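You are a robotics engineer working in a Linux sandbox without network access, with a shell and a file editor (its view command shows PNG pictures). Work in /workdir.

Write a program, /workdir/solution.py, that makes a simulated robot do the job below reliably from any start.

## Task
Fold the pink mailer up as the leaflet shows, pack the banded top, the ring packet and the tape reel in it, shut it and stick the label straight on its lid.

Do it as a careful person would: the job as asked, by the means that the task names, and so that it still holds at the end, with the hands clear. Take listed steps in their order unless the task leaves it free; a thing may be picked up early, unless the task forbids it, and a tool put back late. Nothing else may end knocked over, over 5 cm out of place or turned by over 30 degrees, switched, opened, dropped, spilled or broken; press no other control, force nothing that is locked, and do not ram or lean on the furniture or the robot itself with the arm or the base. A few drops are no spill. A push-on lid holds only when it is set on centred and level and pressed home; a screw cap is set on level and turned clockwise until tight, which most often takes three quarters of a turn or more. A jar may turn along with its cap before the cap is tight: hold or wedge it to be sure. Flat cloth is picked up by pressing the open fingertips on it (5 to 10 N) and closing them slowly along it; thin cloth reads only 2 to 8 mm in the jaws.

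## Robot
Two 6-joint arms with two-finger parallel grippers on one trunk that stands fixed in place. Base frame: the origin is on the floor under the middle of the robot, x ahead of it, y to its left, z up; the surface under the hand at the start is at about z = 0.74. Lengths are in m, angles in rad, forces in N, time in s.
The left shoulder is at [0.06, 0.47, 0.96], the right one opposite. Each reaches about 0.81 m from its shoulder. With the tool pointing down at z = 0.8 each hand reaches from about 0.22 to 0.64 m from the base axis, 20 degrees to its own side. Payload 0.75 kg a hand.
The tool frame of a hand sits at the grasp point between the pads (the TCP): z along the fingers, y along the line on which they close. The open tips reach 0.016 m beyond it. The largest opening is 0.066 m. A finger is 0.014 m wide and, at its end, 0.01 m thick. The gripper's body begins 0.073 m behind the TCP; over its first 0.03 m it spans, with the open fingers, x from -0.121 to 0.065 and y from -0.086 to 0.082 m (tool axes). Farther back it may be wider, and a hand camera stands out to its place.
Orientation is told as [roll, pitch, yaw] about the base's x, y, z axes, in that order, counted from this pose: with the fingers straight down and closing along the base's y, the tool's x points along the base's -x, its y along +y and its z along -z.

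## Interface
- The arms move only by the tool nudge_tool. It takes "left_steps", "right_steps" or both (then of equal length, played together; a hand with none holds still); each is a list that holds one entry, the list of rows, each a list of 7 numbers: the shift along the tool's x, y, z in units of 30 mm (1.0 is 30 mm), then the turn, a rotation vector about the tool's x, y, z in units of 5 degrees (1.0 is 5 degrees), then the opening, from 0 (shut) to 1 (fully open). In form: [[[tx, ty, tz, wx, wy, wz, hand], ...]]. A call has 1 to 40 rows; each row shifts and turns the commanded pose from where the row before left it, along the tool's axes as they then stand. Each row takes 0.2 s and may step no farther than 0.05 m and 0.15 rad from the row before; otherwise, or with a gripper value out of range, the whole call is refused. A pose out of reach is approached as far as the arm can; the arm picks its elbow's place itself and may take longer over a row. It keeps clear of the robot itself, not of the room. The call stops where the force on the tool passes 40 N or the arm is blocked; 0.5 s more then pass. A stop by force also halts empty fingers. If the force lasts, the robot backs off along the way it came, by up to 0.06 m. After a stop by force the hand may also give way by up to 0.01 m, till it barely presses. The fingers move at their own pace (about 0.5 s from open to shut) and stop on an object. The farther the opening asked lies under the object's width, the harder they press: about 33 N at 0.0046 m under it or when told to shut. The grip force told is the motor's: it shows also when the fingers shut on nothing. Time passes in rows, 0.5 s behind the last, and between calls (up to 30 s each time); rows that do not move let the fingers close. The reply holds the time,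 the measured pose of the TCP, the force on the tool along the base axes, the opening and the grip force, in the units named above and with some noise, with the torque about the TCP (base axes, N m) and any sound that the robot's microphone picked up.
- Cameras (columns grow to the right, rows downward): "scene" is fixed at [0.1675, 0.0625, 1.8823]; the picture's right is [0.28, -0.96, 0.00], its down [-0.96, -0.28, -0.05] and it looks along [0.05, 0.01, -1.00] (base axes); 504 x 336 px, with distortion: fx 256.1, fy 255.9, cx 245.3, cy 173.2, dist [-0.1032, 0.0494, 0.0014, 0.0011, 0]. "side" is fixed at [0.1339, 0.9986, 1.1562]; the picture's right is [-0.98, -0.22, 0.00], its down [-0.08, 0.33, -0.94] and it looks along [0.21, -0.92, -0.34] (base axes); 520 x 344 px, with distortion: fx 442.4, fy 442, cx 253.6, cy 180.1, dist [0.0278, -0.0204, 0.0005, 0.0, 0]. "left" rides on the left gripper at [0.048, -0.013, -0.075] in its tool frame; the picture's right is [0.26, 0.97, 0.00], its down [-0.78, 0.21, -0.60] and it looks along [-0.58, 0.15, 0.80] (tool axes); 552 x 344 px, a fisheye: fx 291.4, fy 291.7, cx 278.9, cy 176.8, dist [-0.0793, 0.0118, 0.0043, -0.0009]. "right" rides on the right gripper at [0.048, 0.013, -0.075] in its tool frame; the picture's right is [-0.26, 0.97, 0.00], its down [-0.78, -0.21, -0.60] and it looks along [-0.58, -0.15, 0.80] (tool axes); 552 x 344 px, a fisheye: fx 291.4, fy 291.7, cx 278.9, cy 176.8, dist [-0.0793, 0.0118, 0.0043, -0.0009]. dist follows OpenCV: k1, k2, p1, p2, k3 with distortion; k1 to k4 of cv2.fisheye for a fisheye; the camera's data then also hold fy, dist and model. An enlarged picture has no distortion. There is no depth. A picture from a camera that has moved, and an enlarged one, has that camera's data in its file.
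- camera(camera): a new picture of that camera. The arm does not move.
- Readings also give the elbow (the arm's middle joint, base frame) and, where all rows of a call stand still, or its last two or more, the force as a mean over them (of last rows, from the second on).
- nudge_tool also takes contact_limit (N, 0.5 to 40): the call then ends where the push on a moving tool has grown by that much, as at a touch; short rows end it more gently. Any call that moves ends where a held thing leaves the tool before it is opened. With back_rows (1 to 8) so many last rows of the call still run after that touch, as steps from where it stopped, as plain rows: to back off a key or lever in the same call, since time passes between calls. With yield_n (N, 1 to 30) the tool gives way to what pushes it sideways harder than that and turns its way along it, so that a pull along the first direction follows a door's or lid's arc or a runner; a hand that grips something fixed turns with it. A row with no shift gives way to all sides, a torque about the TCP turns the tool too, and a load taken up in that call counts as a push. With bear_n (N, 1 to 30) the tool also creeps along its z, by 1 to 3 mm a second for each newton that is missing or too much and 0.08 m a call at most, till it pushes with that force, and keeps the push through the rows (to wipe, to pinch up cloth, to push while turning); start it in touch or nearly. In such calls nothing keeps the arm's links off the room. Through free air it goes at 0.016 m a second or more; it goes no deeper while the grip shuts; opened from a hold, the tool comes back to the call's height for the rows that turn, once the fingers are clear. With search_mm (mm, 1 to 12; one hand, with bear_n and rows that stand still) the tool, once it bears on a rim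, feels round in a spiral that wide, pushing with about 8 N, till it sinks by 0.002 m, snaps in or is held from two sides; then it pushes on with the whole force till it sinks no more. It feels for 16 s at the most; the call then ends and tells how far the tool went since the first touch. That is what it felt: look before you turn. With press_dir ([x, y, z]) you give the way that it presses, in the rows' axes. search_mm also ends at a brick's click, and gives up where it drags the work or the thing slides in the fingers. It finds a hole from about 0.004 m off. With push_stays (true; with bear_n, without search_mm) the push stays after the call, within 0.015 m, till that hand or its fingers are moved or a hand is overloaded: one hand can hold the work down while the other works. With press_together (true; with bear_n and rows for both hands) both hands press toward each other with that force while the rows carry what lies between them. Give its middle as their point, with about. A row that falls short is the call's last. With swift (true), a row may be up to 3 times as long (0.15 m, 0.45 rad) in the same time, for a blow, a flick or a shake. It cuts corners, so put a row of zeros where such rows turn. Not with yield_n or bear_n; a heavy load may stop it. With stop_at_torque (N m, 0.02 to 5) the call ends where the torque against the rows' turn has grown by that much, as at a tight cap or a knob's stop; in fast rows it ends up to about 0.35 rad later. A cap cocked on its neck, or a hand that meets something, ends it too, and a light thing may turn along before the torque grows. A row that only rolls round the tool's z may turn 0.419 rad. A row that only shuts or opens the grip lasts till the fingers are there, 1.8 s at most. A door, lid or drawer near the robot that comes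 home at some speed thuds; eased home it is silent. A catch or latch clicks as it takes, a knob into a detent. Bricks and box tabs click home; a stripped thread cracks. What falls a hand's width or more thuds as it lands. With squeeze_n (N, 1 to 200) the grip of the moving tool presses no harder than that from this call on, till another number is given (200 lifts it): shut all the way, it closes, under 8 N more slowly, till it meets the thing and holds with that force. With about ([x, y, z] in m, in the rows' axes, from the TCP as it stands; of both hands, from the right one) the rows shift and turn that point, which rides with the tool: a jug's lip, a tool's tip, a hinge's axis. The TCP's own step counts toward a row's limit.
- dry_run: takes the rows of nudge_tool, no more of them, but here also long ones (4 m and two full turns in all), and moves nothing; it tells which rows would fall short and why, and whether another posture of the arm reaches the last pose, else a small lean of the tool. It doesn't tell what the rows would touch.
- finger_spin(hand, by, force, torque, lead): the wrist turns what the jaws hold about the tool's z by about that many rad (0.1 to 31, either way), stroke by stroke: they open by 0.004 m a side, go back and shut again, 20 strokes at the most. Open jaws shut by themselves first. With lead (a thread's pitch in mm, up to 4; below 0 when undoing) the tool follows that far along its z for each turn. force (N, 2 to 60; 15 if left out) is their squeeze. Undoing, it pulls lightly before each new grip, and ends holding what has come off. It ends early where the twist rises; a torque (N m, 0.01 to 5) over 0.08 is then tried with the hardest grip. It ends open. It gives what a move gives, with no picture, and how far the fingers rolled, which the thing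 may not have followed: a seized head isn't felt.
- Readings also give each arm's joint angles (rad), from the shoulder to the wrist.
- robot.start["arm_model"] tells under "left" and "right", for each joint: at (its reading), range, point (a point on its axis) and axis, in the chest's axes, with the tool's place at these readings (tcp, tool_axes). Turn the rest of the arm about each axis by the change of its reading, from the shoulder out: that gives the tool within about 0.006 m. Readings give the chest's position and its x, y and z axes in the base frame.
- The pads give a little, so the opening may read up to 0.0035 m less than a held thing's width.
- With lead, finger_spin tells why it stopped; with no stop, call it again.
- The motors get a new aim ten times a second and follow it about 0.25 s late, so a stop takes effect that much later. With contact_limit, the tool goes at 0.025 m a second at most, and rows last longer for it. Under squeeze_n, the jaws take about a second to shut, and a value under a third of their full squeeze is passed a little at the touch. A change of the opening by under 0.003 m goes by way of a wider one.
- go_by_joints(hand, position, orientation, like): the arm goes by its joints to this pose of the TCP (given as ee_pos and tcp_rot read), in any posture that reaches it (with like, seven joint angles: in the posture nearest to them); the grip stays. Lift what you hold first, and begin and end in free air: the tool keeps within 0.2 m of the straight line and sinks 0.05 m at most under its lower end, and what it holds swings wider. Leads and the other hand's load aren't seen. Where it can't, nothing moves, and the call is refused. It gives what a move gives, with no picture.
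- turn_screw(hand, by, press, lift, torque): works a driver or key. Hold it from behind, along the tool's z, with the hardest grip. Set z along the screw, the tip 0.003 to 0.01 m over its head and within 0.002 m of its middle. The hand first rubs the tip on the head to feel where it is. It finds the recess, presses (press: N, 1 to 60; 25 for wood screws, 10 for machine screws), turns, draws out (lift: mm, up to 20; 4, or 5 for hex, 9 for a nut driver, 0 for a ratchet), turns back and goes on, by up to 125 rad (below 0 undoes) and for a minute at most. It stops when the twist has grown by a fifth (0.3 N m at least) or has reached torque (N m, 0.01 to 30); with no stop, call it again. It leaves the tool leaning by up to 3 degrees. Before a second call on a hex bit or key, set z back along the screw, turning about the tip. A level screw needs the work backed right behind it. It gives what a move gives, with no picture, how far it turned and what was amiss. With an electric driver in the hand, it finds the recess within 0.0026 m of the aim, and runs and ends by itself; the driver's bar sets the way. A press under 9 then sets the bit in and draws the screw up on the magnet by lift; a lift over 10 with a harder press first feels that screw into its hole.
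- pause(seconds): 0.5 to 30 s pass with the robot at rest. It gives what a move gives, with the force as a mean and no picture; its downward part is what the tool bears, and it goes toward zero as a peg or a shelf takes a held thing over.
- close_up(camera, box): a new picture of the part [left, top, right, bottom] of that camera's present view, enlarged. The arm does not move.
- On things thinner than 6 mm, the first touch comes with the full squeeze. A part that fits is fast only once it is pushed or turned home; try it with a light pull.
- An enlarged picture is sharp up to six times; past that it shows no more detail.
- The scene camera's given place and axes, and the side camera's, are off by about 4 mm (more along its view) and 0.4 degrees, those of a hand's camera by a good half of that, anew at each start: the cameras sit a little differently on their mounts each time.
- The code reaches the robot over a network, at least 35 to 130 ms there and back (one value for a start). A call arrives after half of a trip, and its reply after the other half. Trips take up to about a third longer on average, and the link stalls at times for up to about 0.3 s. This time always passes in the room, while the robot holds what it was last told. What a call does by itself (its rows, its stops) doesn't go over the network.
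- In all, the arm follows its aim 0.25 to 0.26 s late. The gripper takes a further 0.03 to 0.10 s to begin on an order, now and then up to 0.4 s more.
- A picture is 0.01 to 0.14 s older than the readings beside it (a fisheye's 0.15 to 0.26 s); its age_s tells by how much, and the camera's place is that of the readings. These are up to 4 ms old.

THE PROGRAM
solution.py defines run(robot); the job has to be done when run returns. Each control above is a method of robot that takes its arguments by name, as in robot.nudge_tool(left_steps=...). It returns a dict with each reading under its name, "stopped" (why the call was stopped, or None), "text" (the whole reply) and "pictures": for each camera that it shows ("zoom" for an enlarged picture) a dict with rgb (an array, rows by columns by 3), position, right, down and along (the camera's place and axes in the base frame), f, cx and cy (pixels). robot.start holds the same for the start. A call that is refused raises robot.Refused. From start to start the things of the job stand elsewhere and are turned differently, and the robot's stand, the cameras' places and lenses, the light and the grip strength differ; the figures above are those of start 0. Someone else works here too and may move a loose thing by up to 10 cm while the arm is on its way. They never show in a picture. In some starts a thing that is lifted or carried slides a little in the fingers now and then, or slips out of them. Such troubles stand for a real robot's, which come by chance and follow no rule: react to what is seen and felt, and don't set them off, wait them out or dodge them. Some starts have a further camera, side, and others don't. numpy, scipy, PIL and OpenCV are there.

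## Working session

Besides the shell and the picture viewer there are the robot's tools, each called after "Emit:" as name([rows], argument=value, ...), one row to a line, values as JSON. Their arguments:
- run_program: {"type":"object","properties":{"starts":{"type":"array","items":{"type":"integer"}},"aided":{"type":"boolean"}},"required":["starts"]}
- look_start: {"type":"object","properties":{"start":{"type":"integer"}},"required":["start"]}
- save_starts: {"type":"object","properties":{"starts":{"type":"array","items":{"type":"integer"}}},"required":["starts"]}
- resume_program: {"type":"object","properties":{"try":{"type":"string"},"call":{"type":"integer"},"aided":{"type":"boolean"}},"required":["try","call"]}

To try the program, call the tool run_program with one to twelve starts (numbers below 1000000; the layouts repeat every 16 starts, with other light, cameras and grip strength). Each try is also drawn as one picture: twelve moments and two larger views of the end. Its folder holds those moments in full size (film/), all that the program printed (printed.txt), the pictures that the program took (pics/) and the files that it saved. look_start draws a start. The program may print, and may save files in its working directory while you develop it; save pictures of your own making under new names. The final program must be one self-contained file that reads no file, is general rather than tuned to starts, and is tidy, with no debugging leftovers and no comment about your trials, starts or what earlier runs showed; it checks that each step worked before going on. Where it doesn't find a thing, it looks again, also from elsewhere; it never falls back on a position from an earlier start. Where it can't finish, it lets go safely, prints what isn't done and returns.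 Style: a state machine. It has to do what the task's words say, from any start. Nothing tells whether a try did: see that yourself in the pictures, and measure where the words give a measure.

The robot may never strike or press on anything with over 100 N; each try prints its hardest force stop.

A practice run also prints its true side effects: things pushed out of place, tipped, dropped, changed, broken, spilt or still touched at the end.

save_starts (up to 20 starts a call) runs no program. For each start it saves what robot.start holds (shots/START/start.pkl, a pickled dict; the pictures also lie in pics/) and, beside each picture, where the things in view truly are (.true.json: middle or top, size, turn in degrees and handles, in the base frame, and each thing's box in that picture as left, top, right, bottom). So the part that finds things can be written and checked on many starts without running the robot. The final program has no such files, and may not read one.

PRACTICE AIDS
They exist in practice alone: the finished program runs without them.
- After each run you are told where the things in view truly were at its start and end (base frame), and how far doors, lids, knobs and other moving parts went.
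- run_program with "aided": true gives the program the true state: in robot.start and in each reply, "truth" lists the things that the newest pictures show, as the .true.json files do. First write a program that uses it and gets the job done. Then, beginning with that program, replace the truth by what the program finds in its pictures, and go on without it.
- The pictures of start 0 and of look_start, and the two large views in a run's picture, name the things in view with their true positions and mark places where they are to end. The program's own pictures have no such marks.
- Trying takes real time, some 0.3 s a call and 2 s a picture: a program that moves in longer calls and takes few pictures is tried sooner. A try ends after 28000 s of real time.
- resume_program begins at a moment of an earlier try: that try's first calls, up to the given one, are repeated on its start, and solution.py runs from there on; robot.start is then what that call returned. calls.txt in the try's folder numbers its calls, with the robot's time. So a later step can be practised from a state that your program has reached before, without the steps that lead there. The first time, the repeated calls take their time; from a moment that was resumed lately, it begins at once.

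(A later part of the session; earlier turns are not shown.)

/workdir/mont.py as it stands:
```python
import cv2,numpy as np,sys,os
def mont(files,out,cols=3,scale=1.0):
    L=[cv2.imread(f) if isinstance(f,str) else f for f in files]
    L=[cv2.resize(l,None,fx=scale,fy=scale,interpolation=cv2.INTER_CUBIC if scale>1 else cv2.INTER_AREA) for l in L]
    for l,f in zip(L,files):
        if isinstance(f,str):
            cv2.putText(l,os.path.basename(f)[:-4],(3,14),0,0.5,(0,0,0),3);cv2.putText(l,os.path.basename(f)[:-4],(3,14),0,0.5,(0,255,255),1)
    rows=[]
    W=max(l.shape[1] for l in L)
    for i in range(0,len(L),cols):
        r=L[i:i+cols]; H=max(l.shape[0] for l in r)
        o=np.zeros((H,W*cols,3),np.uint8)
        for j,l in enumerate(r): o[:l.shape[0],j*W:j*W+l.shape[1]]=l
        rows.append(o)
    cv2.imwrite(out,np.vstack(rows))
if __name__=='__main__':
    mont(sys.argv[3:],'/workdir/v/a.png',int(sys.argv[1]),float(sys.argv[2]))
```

View /workdir/v/a.png

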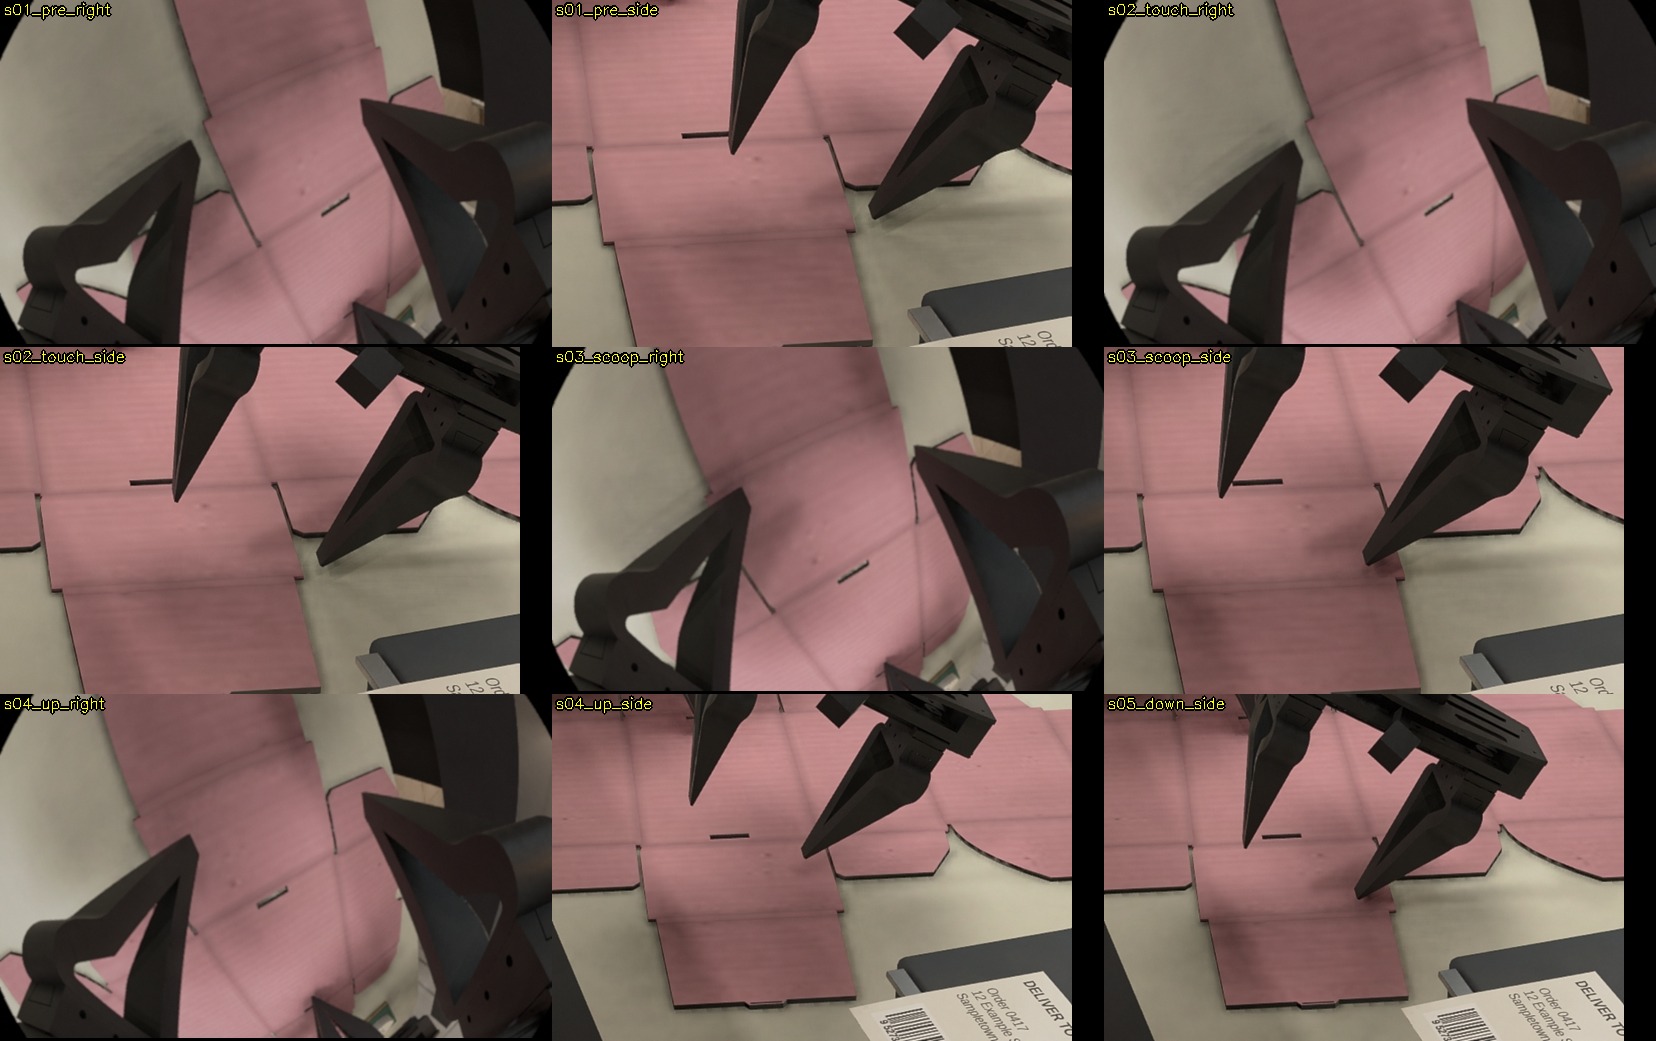

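View /workdir/v/b.png

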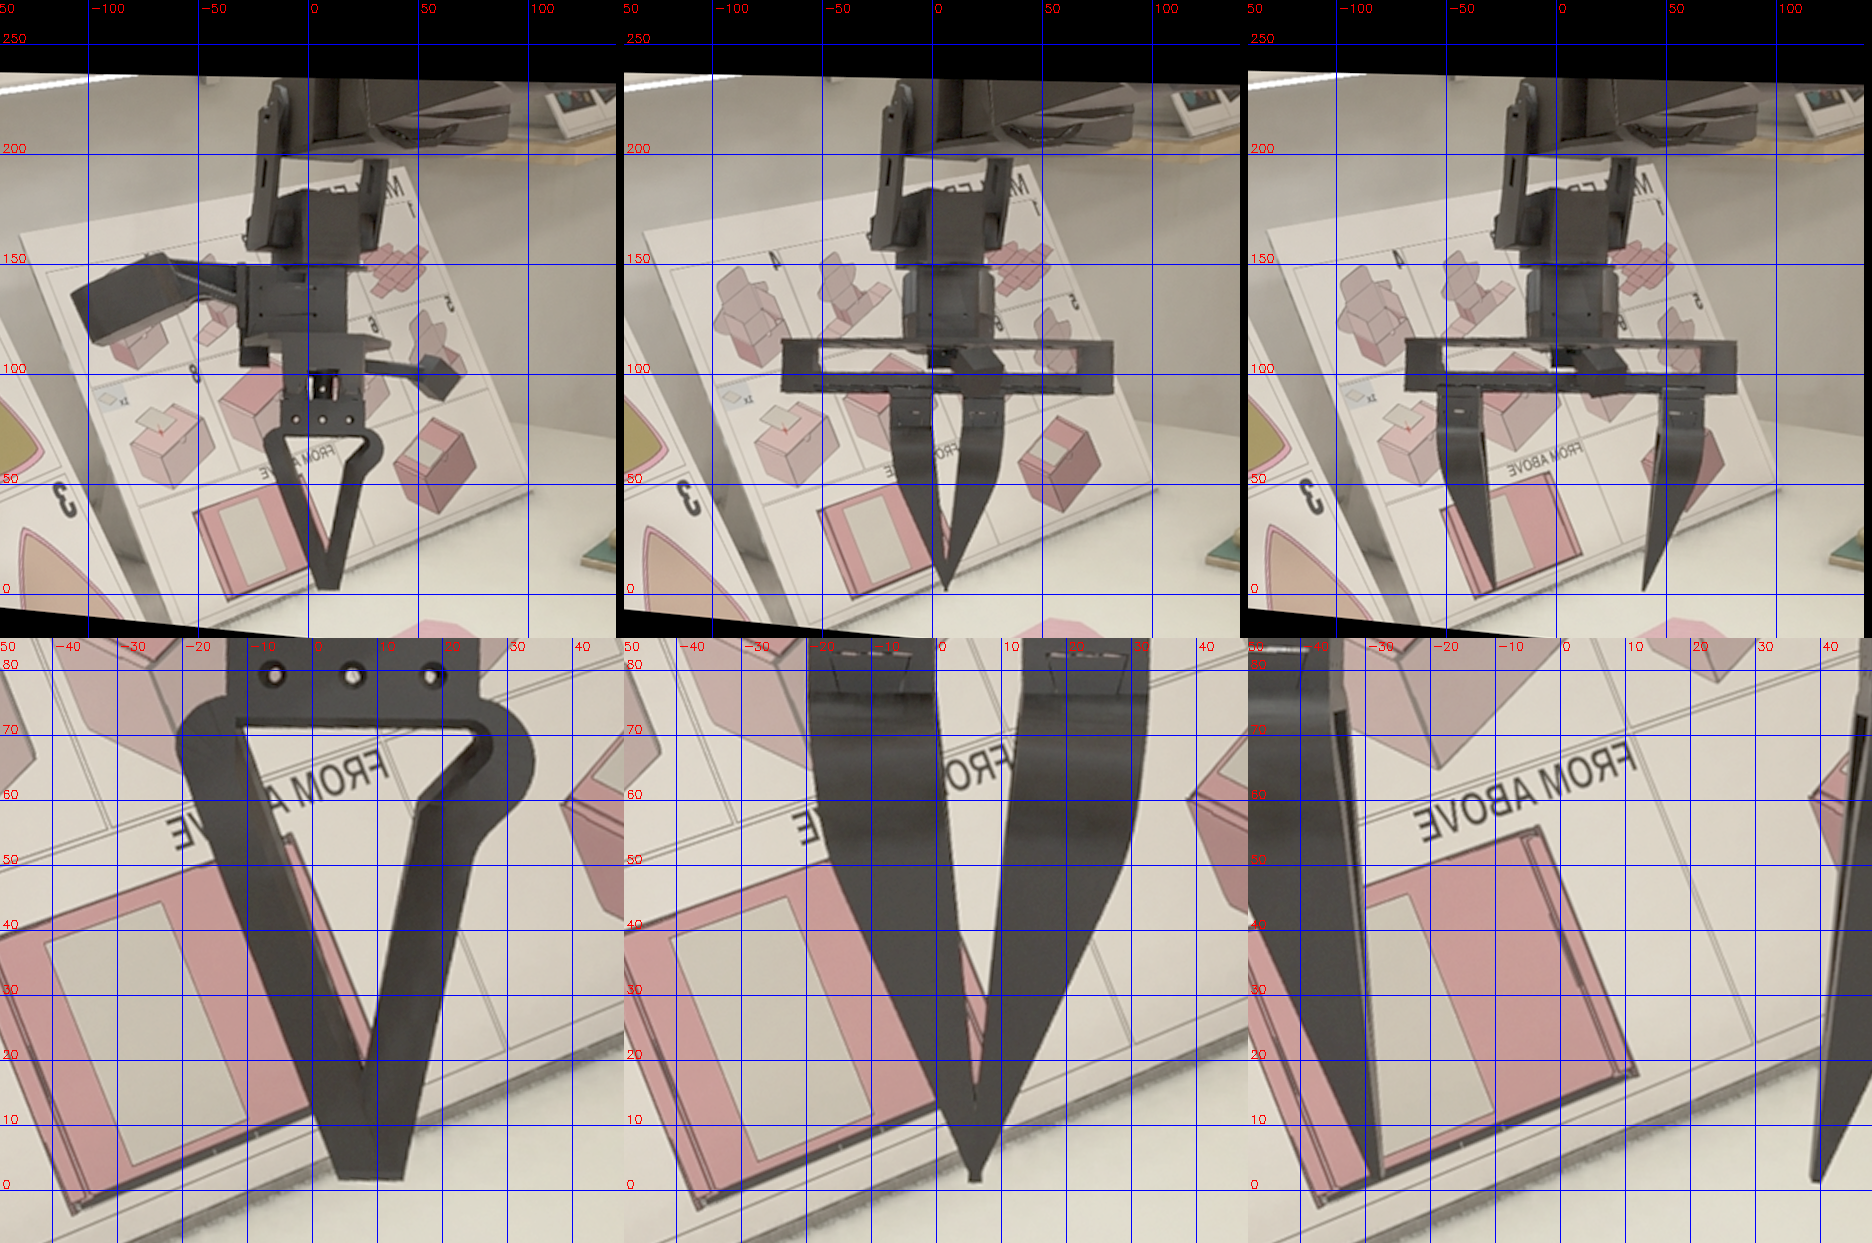

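```bash
cd /workdir && ls && cat src/a_base.py
```

```text
__pycache__
an1.py
an2.py
an3.py
an4.py
an5.py
an6.py
cal.pkl
dev.py
kin.py
mont.py
pics
rect0.py
runs
sh.py
shots
solution.py
src
start0
v
vis.py
import cv2
import numpy as np
from scipy.ndimage import map_coordinates
from scipy.optimize import least_squares
from scipy.spatial.transform import Rotation

MM = 0.001
TABLE = 0.74
HANDS = ("left", "right")
SIGN = {"left": -1, "right": 1}
EX, EY, EZ = np.eye(3)
DOWN = np.diag([-1.0, 1.0, -1.0])


class Trouble(Exception):
    """A step that could not be done."""


def vec(*x):
    return np.array(x, float)


def unit(v):
    v = np.asarray(v, float)
    return v / (np.linalg.norm(v, axis=-1, keepdims=True) + 1e-12)


def turn(v):
    return Rotation.from_rotvec(v).as_matrix()


def turn_of(R):
    return Rotation.from_matrix(R).as_rotvec()


def rot_y(a):
    c, s = np.cos(a), np.sin(a)
    return np.array([[c, 0, s], [0, 1, 0], [-s, 0, c]])


def rot_z(a):
    c, s = np.cos(a), np.sin(a)
    return np.array([[c, -s, 0], [s, c, 0], [0, 0, 1]])


def wrap(a, period=2 * np.pi):
    return (a + period / 2) % period - period / 2


def sind(a):
    return np.sin(np.radians(a))


def cosd(a):
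    return np.cos(np.radians(a))


# ---------------------------------------------------------------- arms

class Arm:
    """Kinematics of one arm, with its joints' offsets, sag and friction. Poses are those of the fingertips."""

    UPPER = vec(0.05955, 0, 0.3)
    FOREARM, TO_TCP, TO_TIP = 0.3, 0.1997, 0.2157
    LOW = vec(-3.05, -1.81, 0.04, -3.05, -1.83, -3.05)
    HIGH = vec(3.05, 1.22, 3.10, 3.05, 2.19, 3.05)
    STIFFNESS = vec(80, 265, 340, 30, 90, 30)

    def __init__(self, hand, start):
        self.hand, self.side = hand, SIGN[hand]
        self.shoulder = np.array(start["chest position"]) + vec(0.06, -0.47 * self.side, 0)
        self.mirror = vec(self.side, 1, 1, self.side, 1, self.side)
        self.offset = np.zeros(6)
        self.mount = np.zeros(6)
        self.play = vec(2.5, 13, 8, 4, 4, 4) * 1e-3
        self.bias = np.zeros(6)
        self.lean = np.zeros(6)
        self.force = np.zeros(3)
        self.grip = 1.0
        self.read(start)
        self.aim = self.q.copy()
        self.command = self.q.copy()

    def read(self, reply):
        self.reading = np.delete(reply[self.hand + "_joint angles"], 2)
        self.width = reply[self.hand + "_width"]
        self.load = np.array(reply[self.hand + "_force"])

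    @property
    def q(self):
        return self.reading + self.offset

    def chain(self, q, length=TO_TIP):
        q = q * self.mirror
        R0 = rot_z(q[0])
        R1 = R0 @ rot_y(q[1])
        elbow = self.shoulder + R1 @ self.UPPER
        R2 = R1 @ rot_y(q[2])
        wrist = elbow + R2[:, 2] * self.FOREARM
        R3 = R2 @ rot_z(q[3])
        R = R3 @ rot_y(q[4]) @ rot_z(q[5])
        points = np.array([self.shoulder, self.shoulder, elbow, wrist, wrist, wrist])
        axes = np.array([EZ, R0[:, 1], R0[:, 1], R2[:, 2], R3[:, 1], R[:, 2]]) * self.mirror[:, None]
        return wrist + R[:, 2] * length, R, points, axes

    def pose(self, q=None):
        return self.chain(self.q if q is None else q)[:2]

    def solve(self, p, R, near):
        """Joint angles for a pose, in the posture nearest to `near`; None if there are none."""
        w = p - R[:, 2] * self.TO_TIP - self.shoulder
        upper, d = np.linalg.norm(self.UPPER), np.linalg.norm(w)
        if not 0.1 < d < upper + self.FOREARM - 1e-4:
            return None
        crook = np.arctan2(self.UPPER[0], self.UPPER[2])
        bend = np.arccos((d * d - upper ** 2 - self.FOREARM ** 2) / (2 * upper * self.FOREARM))
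        lift = np.arctan2(self.FOREARM * np.sin(bend), upper + self.FOREARM * np.cos(bend))
        q0, q1, q2 = np.arctan2(w[1], w[0]), np.arctan2(np.hypot(w[0], w[1]), w[2]) - lift - crook, bend + crook
        W = (rot_z(q0) @ rot_y(q1 + q2)).T @ R
        q3, q4, q5 = np.arctan2(W[1, 2], W[0, 2]), np.arccos(np.clip(W[2, 2], -1, 1)), np.arctan2(W[2, 1], -W[2, 0])
        both = [vec(q0, q1, q2, q3, q4, q5) * self.mirror,
                vec(q0, q1, q2, wrap(q3 + np.pi), -q4, wrap(q5 + np.pi)) * self.mirror]
        q = min(both, key=lambda x: np.abs(x - near).sum())
        return q if (q > self.LOW).all() and (q < self.HIGH).all() else None

    def give(self, q, force):
        """By how much the joints yield to gravity, and how far they must be overdriven to push with `force`."""
        p, R, points, axes = self.chain(q)
        masses = ((0.8, (points[1] + points[2]) / 2, 1), (0.7, (points[2] + 2 * points[3]) / 3, 2),
                  (0.3, points[3], 3), (0.9, p - 0.126 * R[:, 2] - 0.01 * R[:, 0], 5))
        torque = np.zeros(6)
        for mass, centre, last in masses:
            torque[:last + 1] += (np.cross(centre - points, -9.81 * mass * EZ) * axes).sum(1)[:last + 1]
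        sag = torque * vec(0, 2.2, 1.6, 15, 4, 0) * 1e-3
        return sag, (np.cross(p - points, force) * axes).sum(1) / self.STIFFNESS

    def row_to(self, q, grip, force):
        """The row that brings the joints to q, with sag and friction allowed for."""
        self.lean = np.clip(self.lean + (q - self.aim) / 0.002, -1, 1)
        sag, push = self.give(q, force)
        command = q - self.offset - sag - self.bias + self.play * self.lean + push
        p0, R0 = self.chain(self.command, self.TO_TCP)[:2]
        p1, R1 = self.chain(command, self.TO_TCP)[:2]
        self.aim, self.command, self.grip, self.force = q, command, grip, force
        return [*(R0.T @ (p1 - p0) / 0.03), *(np.degrees(turn_of(R0.T @ R1)) / 5), float(grip)]


# ---------------------------------------------------------------- pictures

class View:
    """A picture with the place of its camera."""

    def __init__(self, picture):
        self.data = {k: v for k, v in picture.items() if k != "rgb"}
        self.rgb = picture["rgb"]
        u, _, vt = np.linalg.svd(np.array([picture["right"], picture["down"], picture["along"]]).T)
        self.R, self.t = u @ vt, np.array(picture["position"])
        self.told = self.R, self.t
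        smooth = cv2.GaussianBlur(self.rgb.astype(np.float32), (0, 0), 0.7)
        self.light = smooth.mean(2)
        self.pink = (smooth[..., 0] - smooth[..., 1]) / (self.light + 20)

    def project(self, P, R=None, t=None):
        X = (np.asarray(P) - (self.t if t is None else t)) @ (self.R if R is None else R)
        d, k = self.data, self.data.get("dist")
        if d.get("model") == "fisheye":
            r = np.hypot(X[..., 0], X[..., 1]) + 1e-12
            a = np.minimum(np.arctan2(r, X[..., 2]), 1.4)
            s = a * (1 + k[0] * a ** 2 + k[1] * a ** 4 + k[2] * a ** 6 + k[3] * a ** 8) / r
            x, y = X[..., 0] * s, X[..., 1] * s
        else:
            z = np.maximum(X[..., 2], 1e-3)
            x, y = X[..., 0] / z, X[..., 1] / z
            if d.get("model") == "radial":
                r2 = x * x + y * y
                s = 1 + k[0] * r2 + k[1] * r2 ** 2 + k[4] * r2 ** 3
                x, y = (x * s + 2 * k[2] * x * y + k[3] * (r2 + 2 * x * x),
                        y * s + k[2] * (r2 + 2 * y * y) + 2 * k[3] * x * y)
        return np.stack([d["f"] * x + d["cx"], d.get("fy", d["f"]) * y + d["cy"]], -1)

    def inside(self, q, margin=2):
        h, w = self.light.shape
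        return (q[..., 0] > margin) & (q[..., 0] < w - 1 - margin) & (q[..., 1] > margin) & (q[..., 1] < h - 1 - margin)

    @staticmethod
    def sample(image, q):
        return map_coordinates(image, [q[..., 1], q[..., 0]], order=1, mode="nearest")

    def pink_edges(self, q, normal, reach):
        """For each pixel q: how far along its normal the pink ends, and whether it does."""
        s, k = np.arange(-reach - 2.5, reach + 2.51, 0.5), 5
        xy = q[:, None] + normal[:, None] * s[None, :, None]
        pink, light = self.sample(self.pink, xy), self.sample(self.light, xy)
        drop = (pink[:, :-2 * k] - pink[:, 2 * k:]) * (light[:, 2 * k:] > 70) * (light[:, :-2 * k] > 60)
        first, rows = np.argmax(drop - 0.0005 * np.abs(s[k:-k]), 1), np.arange(len(q))
        step = (pink * (light + 20))[rows[:, None], first[:, None] + np.arange(2 * k + 1)]
        share = np.clip((step - step[:, -1:]) / (step[:, :1] - step[:, -1:] + 1e-6), 0, 1).sum(1)
        return s[first] + 0.5 * (share - 0.5), self.inside(xy).all(1) & (drop[rows, first] > 0.1)

    def match_outline(self, P, N, reach):
        """Which points P of a flat outline with normals N show as an edge, with the edge's pixels and normals."""
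        q = self.project(P)
        along = self.project(P + np.cross(N, EZ) * MM) - q
        normal = unit(np.stack([along[:, 1], -along[:, 0]], 1))
        normal *= np.sign((normal * (self.project(P + N * MM) - q)).sum(1))[:, None]
        shift, seen = self.pink_edges(q, normal, reach)
        seen &= (P - self.t) @ self.R[:, 2] > 0.03
        return seen, (q + normal * shift[:, None])[seen], normal[seen]


# ---------------------------------------------------------------- the flat blank
# The mailer's frame: u to its right, v to its back, w up, in mm from the middle of the floor's underside.

CARD = 2.7
BLANK_HALF = [
    [(0, -110.6), (5.6, -112.2), (9.5, -115.8), (11, -121.3), (80, -121.3)],
    [(81, -119.4), (99.2, -118.1), (124, -103.8), (124, -55.8), (120, -51.5)],
    [(125, -50.4), (156.3, -50.4)], [(157, -46.3), (232.8, -43), (232.8, -11)],
    [(232.8, 11), (232.8, 43), (157, 46.3)], [(156.3, 50.4), (125, 50.4)],
    [(120, 52), (124, 56.5), (124, 104), (99.4, 118.5), (82, 119.6)],
    [(76, 125), (82, 125.7), (93, 129.3), (103.4, 134.7), (113.8, 142), (125, 152.4), (135.2, 164.2), (135.2, 187),
     (73, 210)],
    [(67, 219), (67, 262), (65.3, 269.8), (60.5, 277), (53.5, 281.6), (45.5, 283.3), (0, 283.3)]]


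def blank_outline(step=4):
    P, N = [], []
    for line in BLANK_HALF:
        for a, b in zip(np.array(line), np.array(line[1:])):
            n, d = max(1, int(np.linalg.norm(b - a) / step)), unit(b - a)
            for t in (np.arange(n) + 0.5) / n:
                u, v = a + (b - a) * t
                P += [(u, v, CARD), (-u, v, CARD)]
                N += [(d[1], -d[0], 0), (-d[1], -d[0], 0)]
    return np.array(P), np.array(N)


class Place:
    """Where the mailer stands: the middle of its floor, and its turn from square to the robot."""

    def __init__(self, x, y, yaw):
        self.x = vec(x, y, yaw)
        self.origin, self.R = vec(x, y, TABLE), rot_z(yaw - np.pi / 2)

    def at(self, P):
        return np.asarray(P, float) * MM @ self.R.T + self.origin

    def local(self, P):
        return (np.asarray(P) - self.origin) @ self.R / MM
```

```bash
cd /workdir && cat src/b_move.py && cat src/c_job.py && cat dev.py && cat solution.py && cat sh.py
```

```text
# ---------------------------------------------------------------- moving and looking

def tool(azimuth, tilt, spin=0):
    """Tool axes in the mailer's frame, for a right hand. The hand leans by `tilt` degrees toward `azimuth`
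    (0 is right, -90 the front); with no spin the fingers close level and the camera is underneath."""
    return rot_z(np.radians(azimuth)) @ rot_y(np.radians(tilt)) @ np.diag([1.0, -1, -1]) @ rot_z(np.radians(spin))


class Way:
    """A waypoint of the fingertips in the base frame. What is left out stays as it was."""

    def __init__(self, p=None, R=None, grip=None, force=None, speed=0.08, rows=1):
        self.p, self.R, self.grip, self.force, self.speed, self.rows = p, R, grip, force, speed, rows


class Body:
    """Both arms and the cameras."""

    def __init__(self, robot):
        self.robot = robot
        self.arms = {h: Arm(h, robot.start) for h in HANDS}
        self.scene = View(robot.start["pictures"]["scene"])
        self.scene_error = np.zeros(6)
        self.reply = robot.start
        self.heard = ""

    def call(self, name, **arguments):
        reply = getattr(self.robot, name)(**arguments)
        if "left_joint angles" in reply:
            self.reply = reply
            for arm in self.arms.values():
                arm.read(reply)
        return reply

    def jump(self, hand, p, R, like=None):
        """Go through free air by the joints. This also ties the commanded pose to a known one."""
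        arm = self.arms[hand]
        q = arm.solve(p, R, vec(1, 0.5, 1.5, 0, 1, 0) if like is None else like)
        if q is None:
            raise Trouble("the %s hand cannot reach a pose it needs" % hand)
        command = q - arm.offset - arm.give(q, np.zeros(3))[0]
        tcp, axes = arm.chain(command, arm.TO_TCP)[:2]
        self.call("go_by_joints", hand=hand, position=tcp.tolist(), like=np.insert(command, 2, 0).tolist(),
                  orientation=Rotation.from_matrix(axes @ DOWN).as_euler("xyz").tolist())
        arm.command, arm.aim, arm.force, arm.bias = command, arm.q, np.zeros(3), np.zeros(6)
        arm.lean = np.clip((q - arm.q) / arm.play, -1, 1)

    def leg(self, arm, state, way):
        """A function giving (p, R, grip, force) part of the way to a waypoint, and how many rows it needs."""
        q, grip0, force0 = state
        p0, R0 = arm.pose(q)
        p1, R1 = p0 if way.p is None else way.p, R0 if way.R is None else way.R
        grip1, force1 = grip0 if way.grip is None else way.grip, force0 if way.force is None else way.force
        twist = turn_of(R0.T @ R1)
        rows = max(way.rows, np.linalg.norm(p1 - p0) / (0.2 * way.speed), np.linalg.norm(twist) / 0.09,
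                   np.linalg.norm(force1 - force0) / 4)
        return (lambda t: (p0 + (p1 - p0) * t, R0 @ turn(twist * t), grip0 + (grip1 - grip0) * t,
                           force0 + (force1 - force0) * t)), int(np.ceil(rows - 1e-6))

    def plan(self, ways):
        """Joint angles, grips and forces, row by row, for lists of waypoints that the hands pass together."""
        state = {h: (self.arms[h].aim, self.arms[h].grip, self.arms[h].force) for h in ways}
        steps = {h: [] for h in ways}
        for i in range(max(map(len, ways.values()))):
            legs = {h: self.leg(self.arms[h], state[h], w[i] if i < len(w) else Way()) for h, w in ways.items()}
            n = max(rows for _, rows in legs.values())
            for h, (part, _) in legs.items():
                for t in np.arange(1, n + 1) / n:
                    p, R, grip, force = part(t)
                    q = self.arms[h].solve(p, R, state[h][0])
                    if q is None or np.abs(q - state[h][0]).max() > 0.5:
                        raise Trouble("the %s hand cannot follow its path at waypoint %d" % (h, i))
                    state[h] = (q, grip, force)
                    steps[h].append(state[h])
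        return steps

    def move(self, ways, **options):
        steps = self.plan(ways)
        for first in range(0, max(map(len, steps.values())), 40):
            rows = {h + "_steps": [[self.arms[h].row_to(*s) for s in steps[h][first:first + 40]]] for h in steps}
            reply = self.call("nudge_tool", **rows, **options)
            if reply["stopped"]:
                raise Trouble("a move was stopped: %s" % reply["stopped"])

    def error(self, hand):
        """How far the fingertips are from where they were sent."""
        arm = self.arms[hand]
        return arm.pose()[0] - arm.pose(arm.aim)[0]

    def settle(self, *hands, within=0.8 * MM):
        """Work off what friction has left of the last move. Only for hands that touch nothing."""
        for _ in range(4):
            off = [h for h in hands if np.linalg.norm(self.error(h)) > within]
            if not off:
                return
            rows = {}
            for h in off:
                arm = self.arms[h]
                goal, miss = arm.aim, arm.q - arm.aim
                sliding = (miss * arm.lean < 0) & (np.abs(arm.lean) > 0.9)
                arm.bias += 0.7 * miss * sliding
                arm.aim = goal + miss * (np.abs(miss) > 0.0008)
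                rows[h + "_steps"] = [[arm.row_to(goal, arm.grip, arm.force)]]
            self.call("nudge_tool", **rows)

    def picture(self, camera, box=None):
        if box is None:
            view = View(self.call("camera", camera=camera)["pictures"][camera])
        else:
            view = View(self.call("close_up", camera=camera, box=[int(round(x)) for x in box])["pictures"]["zoom"])
        view.camera = camera
        view.reading = self.arms[camera].reading if camera in self.arms else None
        self.correct(view)
        return view

    def correct(self, view):
        """Put the camera of a view where it truly was."""
        R, t = view.told
        if view.camera in self.arms:
            arm = self.arms[view.camera]
            view.R, view.t = hand_camera(arm, view, arm.offset, arm.mount)
        elif view.camera == "scene":
            view.R, view.t = turn(self.scene_error[:3]) @ R, t + self.scene_error[3:]

    def from_above(self, points, margin=0.02):
        """An enlarged scene picture that holds these points."""
        q = self.scene.project(points)
        pad = margin * self.scene.data["f"] / np.linalg.norm(np.mean(points, 0) - self.scene.t)
        h, w = self.scene.light.shape
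        low, high = np.maximum(q.min(0) - pad, 0), np.minimum(q.max(0) + pad, [w, h])
        return self.picture("scene", [*low, *high])


def hand_camera(arm, view, offset, mount):
    p0, R0 = arm.pose(view.reading)
    p1, R1 = arm.pose(view.reading + offset)
    return R1 @ turn(mount[:3]) @ R0.T @ view.told[0], p1 + R1 @ (R0.T @ (view.told[1] - p0) + mount[3:])


def find_blank(view):
    """The place of the flat blank, by laying its shape over the pink of a picture in all turns."""
    cell = 0.004
    xs, ys = np.arange(-0.1, 0.85, cell), np.arange(-0.6, 0.6, cell)
    q = view.project(np.stack(np.meshgrid(xs, ys, [TABLE + CARD * MM], indexing="ij"), -1)[:, :, 0])
    pink = view.sample(view.pink, q)
    bright = view.inside(q) & (view.sample(view.light, q) > 75)
    level = np.median(pink[bright]) + 0.1
    score = np.where(bright, np.where(pink > level, 1.0, -1.0), 0).astype(np.float32)
    half = np.array([p for line in BLANK_HALF for p in line])
    shape = np.r_[half, half[::-1] * [-1, 1]]
    best = (-np.inf,)
    for yaw in np.radians(np.arange(-70, 71, 2)):
        pattern = np.zeros((161, 161), np.float32)
        corners = np.c_[shape, np.zeros(len(shape))] @ rot_z(yaw - np.pi / 2).T * MM / cell + 80
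        cv2.fillPoly(pattern, [np.round(corners[:, 1::-1]).astype(np.int32)], 1)
        fit = cv2.filter2D(score, -1, pattern, borderType=cv2.BORDER_CONSTANT) / pattern.sum()
        i, j = np.unravel_index(fit.argmax(), fit.shape)
        best = max(best, (fit[i, j], xs[i], ys[j], yaw))
    return fit_blank(view, Place(*best[1:])) if best[0] > 0.5 else None


def fit_blank(view, place, reaches=(10, 5, 3)):
    P, N = blank_outline()
    for reach in reaches:
        seen, edge, normal = view.match_outline(place.at(P), N @ place.R.T, reach)
        if seen.sum() < 60:
            return None
        fit = least_squares(lambda x: ((view.project(Place(*x).at(P[seen])) - edge) * normal).sum(1), place.x,
                            loss="cauchy", f_scale=reach / 8, x_scale=0.01)
        place = Place(*fit.x)
    return place


def locate_camera(view, place):
    """Move a view's camera to where the flat blank says it is; gives the weight matrix of that pose, or None."""
    P, N = blank_outline()
    P, N = place.at(P), N @ place.R.T
    for reach in (36, 24, 14, 8, 5, 4):
        seen, edge, normal = view.match_outline(P, N, reach)
        if seen.sum() < 40:
            return None

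        def misfit(x):
            q = view.project(P[seen], turn(x[:3]) @ view.R, view.t + x[3:])
            return np.r_[((q - edge) * normal).sum(1), x[:3] * 3, x[3:] * 30]

        fit = least_squares(misfit, np.zeros(6), loss="soft_l1" if reach > 10 else "cauchy", f_scale=reach / 10,
                            x_scale=0.01)
        view.R, view.t = turn(fit.x[:3]) @ view.R, view.t + fit.x[3:]
    if (np.abs(fit.fun[:-6]) < 0.5).sum() < max(90, 0.75 * seen.sum()):
        return None
    spread = np.linalg.inv(fit.jac.T @ fit.jac) * 0.36 + np.diag([0.001 ** 2] * 3 + [0.0003 ** 2] * 3)
    return np.linalg.cholesky(np.linalg.inv(spread)).T


def calibrate(body, place, views):
    """Fit the joints' offsets, the cameras' mounts and the blank's place to located hand pictures."""
    def misfit(x):
        true, out = Place(*(place.x + x[24:])), []
        spin = true.R @ place.R.T
        for view, weight in views:
            own = x[:12] if view.camera == "left" else x[12:24]
            R, t = hand_camera(body.arms[view.camera], view, own[:6], own[6:])
            out += list(weight @ np.r_[turn_of(spin @ view.R @ R.T), true.at(place.local(view.t)) - t])
        return np.r_[out, x / np.r_[np.tile([0.015, 0.006, 0.008, 0.04, 0.04, 0.04] + [0.003] * 6, 2), [0.01] * 3]]

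    fit = least_squares(misfit, np.zeros(27), loss="soft_l1", x_scale=0.01)
    for arm, own in zip(body.arms.values(), (fit.x[:12], fit.x[12:24])):
        arm.aim = arm.aim + own[:6] - arm.offset
        arm.offset, arm.mount = own[:6], own[6:]
    return Place(*(place.x + fit.x[24:])), np.sqrt(np.mean(fit.fun[:-27] ** 2))


# ---------------------------------------------------------------- the job

class Job:
    def __init__(self, robot):
        self.body = Body(robot)
        self.arms = self.body.arms
        self.place = None

    def way(self, hand, p=None, R=None, force=None, **rest):
        """A waypoint given in the mailer's frame as for the right hand; the left hand's is its mirror image."""
        mirror = np.diag([SIGN[hand], 1.0, 1.0])
        return Way(None if p is None else self.place.at(mirror @ p),
                   None if R is None else self.place.R @ mirror @ R @ np.diag([1.0, SIGN[hand], 1.0]),
                   force=None if force is None else self.place.R @ mirror @ force, **rest)

    def park(self, hand):
        self.body.jump(hand, vec(0.30, -0.42 * SIGN[hand], 1.03), DOWN)

    def survey(self):
        body = self.body
        for hand in HANDS:
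            self.park(hand)
        rough = find_blank(body.picture("scene"))
        if rough is None:
            raise Trouble("the flat mailer was not found")
        above = body.from_above(rough.at(blank_outline()[0]))
        self.place = fit_blank(above, rough)
        views = []
        square = Place(self.place.x[0], self.place.x[1], 0)
        for hand in HANDS:
            s = SIGN[hand]
            for k, (u, v, w, azimuth, tilt, spin) in enumerate((
                    (80, -10, 150, -60, 20, 30), (40, 60, 110, -80, 35, 0), (50, -30, 80, -10, 40, 20), (90, 40, 100, 20, 30, 80),
                    (110, 0, 140, -30, 10, -30), (70, -20, 90, -70, 30, -70), (30, 30, 130, -30, 35, -20))):
                mirror = np.diag([s, 1.0, 1.0])
                p, R = square.at([s * u, v, w]), square.R @ mirror @ tool(azimuth, tilt, spin) @ np.diag([1.0, s, 1.0])
                try:
                    if k == 0:
                        body.jump(hand, p, R)
                    body.move({hand: [Way(p, R, speed=0.12), Way(rows=2)]})
                except Trouble as e:
                    print(hand, k, e)
                    continue
                view = body.picture(hand)
                weight = locate_camera(view, self.place)
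                print(hand, k, np.round(body.error(hand) / MM, 1), np.round((self.arms[hand].q - self.arms[hand].aim) * 1000), weight is not None)
                if weight is not None:
                    views.append((view, weight))
            self.park(hand)
        self.place, rms = calibrate(body, self.place, views)
        print("calibrated", rms, self.place.x, [(np.round(a.offset * 1000), np.round(a.mount * 1000, 1)) for a in self.arms.values()])
        P, N = blank_outline()
        P, N = self.place.at(P), N @ self.place.R.T
        for reach in (14, 6, 3):
            seen, edge, normal = above.match_outline(P, N, reach)
            fit = least_squares(lambda x: np.r_[((above.project(P[seen], turn(x[:3]) @ above.told[0], above.told[1] + x[3:]) - edge) * normal).sum(1), x / 0.005],
                                body.scene_error, loss="soft_l1", f_scale=0.5, x_scale=0.01)
            body.scene_error = fit.x
            body.correct(above)
        body.scene.camera = "scene"
        body.correct(body.scene)
        print("scene", np.round(body.scene_error * 1000, 1))
# development harness: loads src/*.py into one module, checkpoints, snapshots
import sys,types,glob,pickle,os,json
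def load():
    m=types.ModuleType('job'); sys.modules['job']=m
    for f in sorted(glob.glob('/workdir/src/*.py')): exec(compile(open(f).read(),f,'exec'),m.__dict__)
    return m
J=load(); globals().update({k:v for k,v in J.__dict__.items() if not k.startswith('__')})
np.set_printoptions(precision=3,suppress=True,linewidth=200)
class Counted:
    def __init__(s,robot,n=0): s._r=robot; s.n=n; s.start=robot.start; s.Refused=robot.Refused; s.truth={}
    def __getattr__(s,k):
        f=getattr(s._r,k)
        def g(**a):
            s.n+=1
            r=f(**a)
            for t in r.get('truth',[]): s.truth[t['name']]=dict(t,n=s.n)
            for l in r['text'].split('\n'):
                if 'sound' in l or 'heard' in l or 'short' in l: print('  [%d] %s'%(s.n,l))
            if r['stopped']: print('  [%d] STOP'%s.n,r['stopped'])
            return r
        return g
def ckpt(job,name):
    r=job.body.robot; job.body.robot=None
    pickle.dump((r.n,job),open(f'ck_{name}.pkl','wb')); job.body.robot=r
    print(f'== checkpoint {name}: call {r.n}, t={job.body.reply["time_s"]}')
def restore(robot,path):
    n,job=pickle.load(open(path,'rb')); job.body.robot=Counted(robot,n); return job
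def find_ckpt(robot,name):
    # newest checkpoint of that name that matches the resumed state
    for f in sorted(glob.glob(f'/workdir/runs/*/ck_{name}.pkl'),key=os.path.getmtime,reverse=True):
        n,job=pickle.load(open(f,'rb'))
        if abs(job.body.reply['time_s']-robot.start['time_s'])<3 and np.abs(np.array(job.body.reply['right_joint angles']+job.body.reply['left_joint angles'])-(robot.start['right_joint angles']+robot.start['left_joint angles'])).max()<0.02:
            job.body.robot=Counted(robot,n); print('restored',f,n); return job
    raise Exception('no checkpoint '+str(robot.start['time_s']))
SN=[0]
def snap(job,tag,cams=('side',),centre=(0,20,50),half=150,truth=True):
    b=job.body; SN[0]+=1
    for c in cams:
        if c=='side':
            if not hasattr(b,'side_view'): b.side_view=b.picture('side')
            v=b.side_view; P=job.place.at(centre); q=v.project(P); h=half*MM*v.data['f']/np.linalg.norm(P-v.t)
            v=b.picture('side',[max(0,q[0]-1.5*h),max(0,q[1]-h),min(519,q[0]+1.5*h),min(343,q[1]+h)])
        elif c=='scene': v=b.from_above(job.place.at(np.array(centre)+np.array([[1,1,0],[-1,1,0],[1,-1,0],[-1,-1,0]])*half*0.8))
        else: v=b.picture(c)
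        cv2.imwrite(f's{SN[0]:02d}_{tag}_{c}.png',v.rgb[:,:,::-1]); 
        vv=View.__new__(View); vv.__dict__={k:x for k,x in v.__dict__.items() if k not in('light','pink')}
        pickle.dump((vv,job.place.x,{h:(a.q,a.width) for h,a in job.arms.items()},dict(b.robot.truth),b.robot.n),open(f's{SN[0]:02d}_{tag}_{c}.pkl','wb'))
    state(job,f'{SN[0]:02d} {tag}',len(cams) if truth else 0)
def state(job,tag,k=0):
    b=job.body; T=b.robot.truth; s=''
    if k:
        for n,t in sorted(T.items()):
            if t['n']>b.robot.n-k and 'now' in t: s+=' %s=%d'%(''.join(w[0] for w in n.split()[2:]).upper(),round(t['now']))
        m=T.get('pink mailer')
        if m and m['n']>b.robot.n-k: s+=' | box %s yaw %.1f tilt %s'%(np.round(job.place.local(m['centre'])).astype(int),m['yaw']+90-np.degrees(job.place.x[2]),m['tilt'])
    print(f'[{b.robot.n}] {tag}:',' '.join('%s%s e%s F%s w%.0f'%(h[0].upper(),np.round(job.place.local(a.pose()[0])).astype(int),np.round(b.error(h)@job.place.R/MM).astype(int),np.round(a.load@job.place.R).astype(int),a.width/MM) for h,a in job.arms.items() if a.pose()[0][2]<1.0).replace('  ',' ').replace('  ',' '),s)
import sys; sys.path.insert(0,'/workdir')
from dev import *
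def run(robot):
    job=find_ckpt(robot,'cal')
    b=job.body; h='right'; a=job.arms[h]; W=job.way
    sv=b.picture('side'); p=vec(0.42,-0.22,0.92)
    d=unit(p+[0,0,0.08]-sv.t); z=unit(-EZ+d*d[2]); 
    for k,(x,g) in enumerate(((np.cross(d,z),0),(d,0),(d,1))):
        x=x if k==0 else -x
        R=np.array([x,np.cross(z,x),z]).T
        if k==0: b.jump(h,p,R)
        b.move({h:[Way(p,R,grip=g),Way(rows=3)]})
        P,R=a.pose()
        for n,(c,hh) in enumerate(((0.11,0.135),(0.04,0.055))):
            q=sv.project(P-R[:,2]*c); r=hh*sv.data['f']/np.linalg.norm(P-sv.t)
            v=b.picture('side',[q[0]-1.5*r,q[1]-r,q[0]+1.5*r,q[1]+r]); pickle.dump((v,P,R),open(f'g{k}{n}.pkl','wb'))
    R=tool(90,30,90); off=33*R[:,1]
    w=W(h,vec(146,70,60)+off,R); b.jump(h,w.p,w.R)
    l='left'
    w=W(l,vec(50,0,80),tool(0,30,0)); b.jump(l,w.p,w.R)
    b.move({l:[W(l,vec(50,0,12),grip=0)]}); b.settle(l)
    b.move({l:[W(l,vec(50,0,4.5),speed=0.02),W(l,force=vec(0,0,-10))]})
    ckpt(job,'e1')
    b.move({h:[W(h,vec(146,58,8)+off,R)]}); b.settle(h)
    b.move({h:[W(h,vec(146,58,0)+off,speed=0.02),W(h,force=vec(0,0,-2))]})
    snap(job,'pre',('side','right'),(140,30,20),70)
    b.move({h:[W(h,vec(146,46,0)+off,speed=0.02)]})
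    snap(job,'touch',('side','right'),(140,30,20),70)
    b.move({h:[W(h,vec(146,40,6)+off,force=vec(0,0,0),speed=0.02),W(h,vec(146,30,8)+off,speed=0.02)]})
    snap(job,'scoop',('side','right'),(140,30,20),70)
    b.move({h:[W(h,vec(140,30,30)+off,speed=0.02)]})
    snap(job,'up',('side','right'),(140,30,20),90)
    b.move({h:[W(h,vec(146,30,5)+off,speed=0.02)]})
    snap(job,'down',('side',),(140,30,20),90)
# montage of the snapshots of the newest run:  sh.py cols scale [pattern] [run]
import sys,glob,os
from mont import mont
D=sys.argv[4] if len(sys.argv)>4 else max(glob.glob('/workdir/runs/*'),key=os.path.getmtime)
pat=sys.argv[3] if len(sys.argv)>3 else 's*'
F=sorted(sum([glob.glob(f'{D}/{p}.png') for p in pat.split(',')],[])); print(D,len(F))
mont(F,'/workdir/v/a.png',int(sys.argv[1]),float(sys.argv[2]))
```

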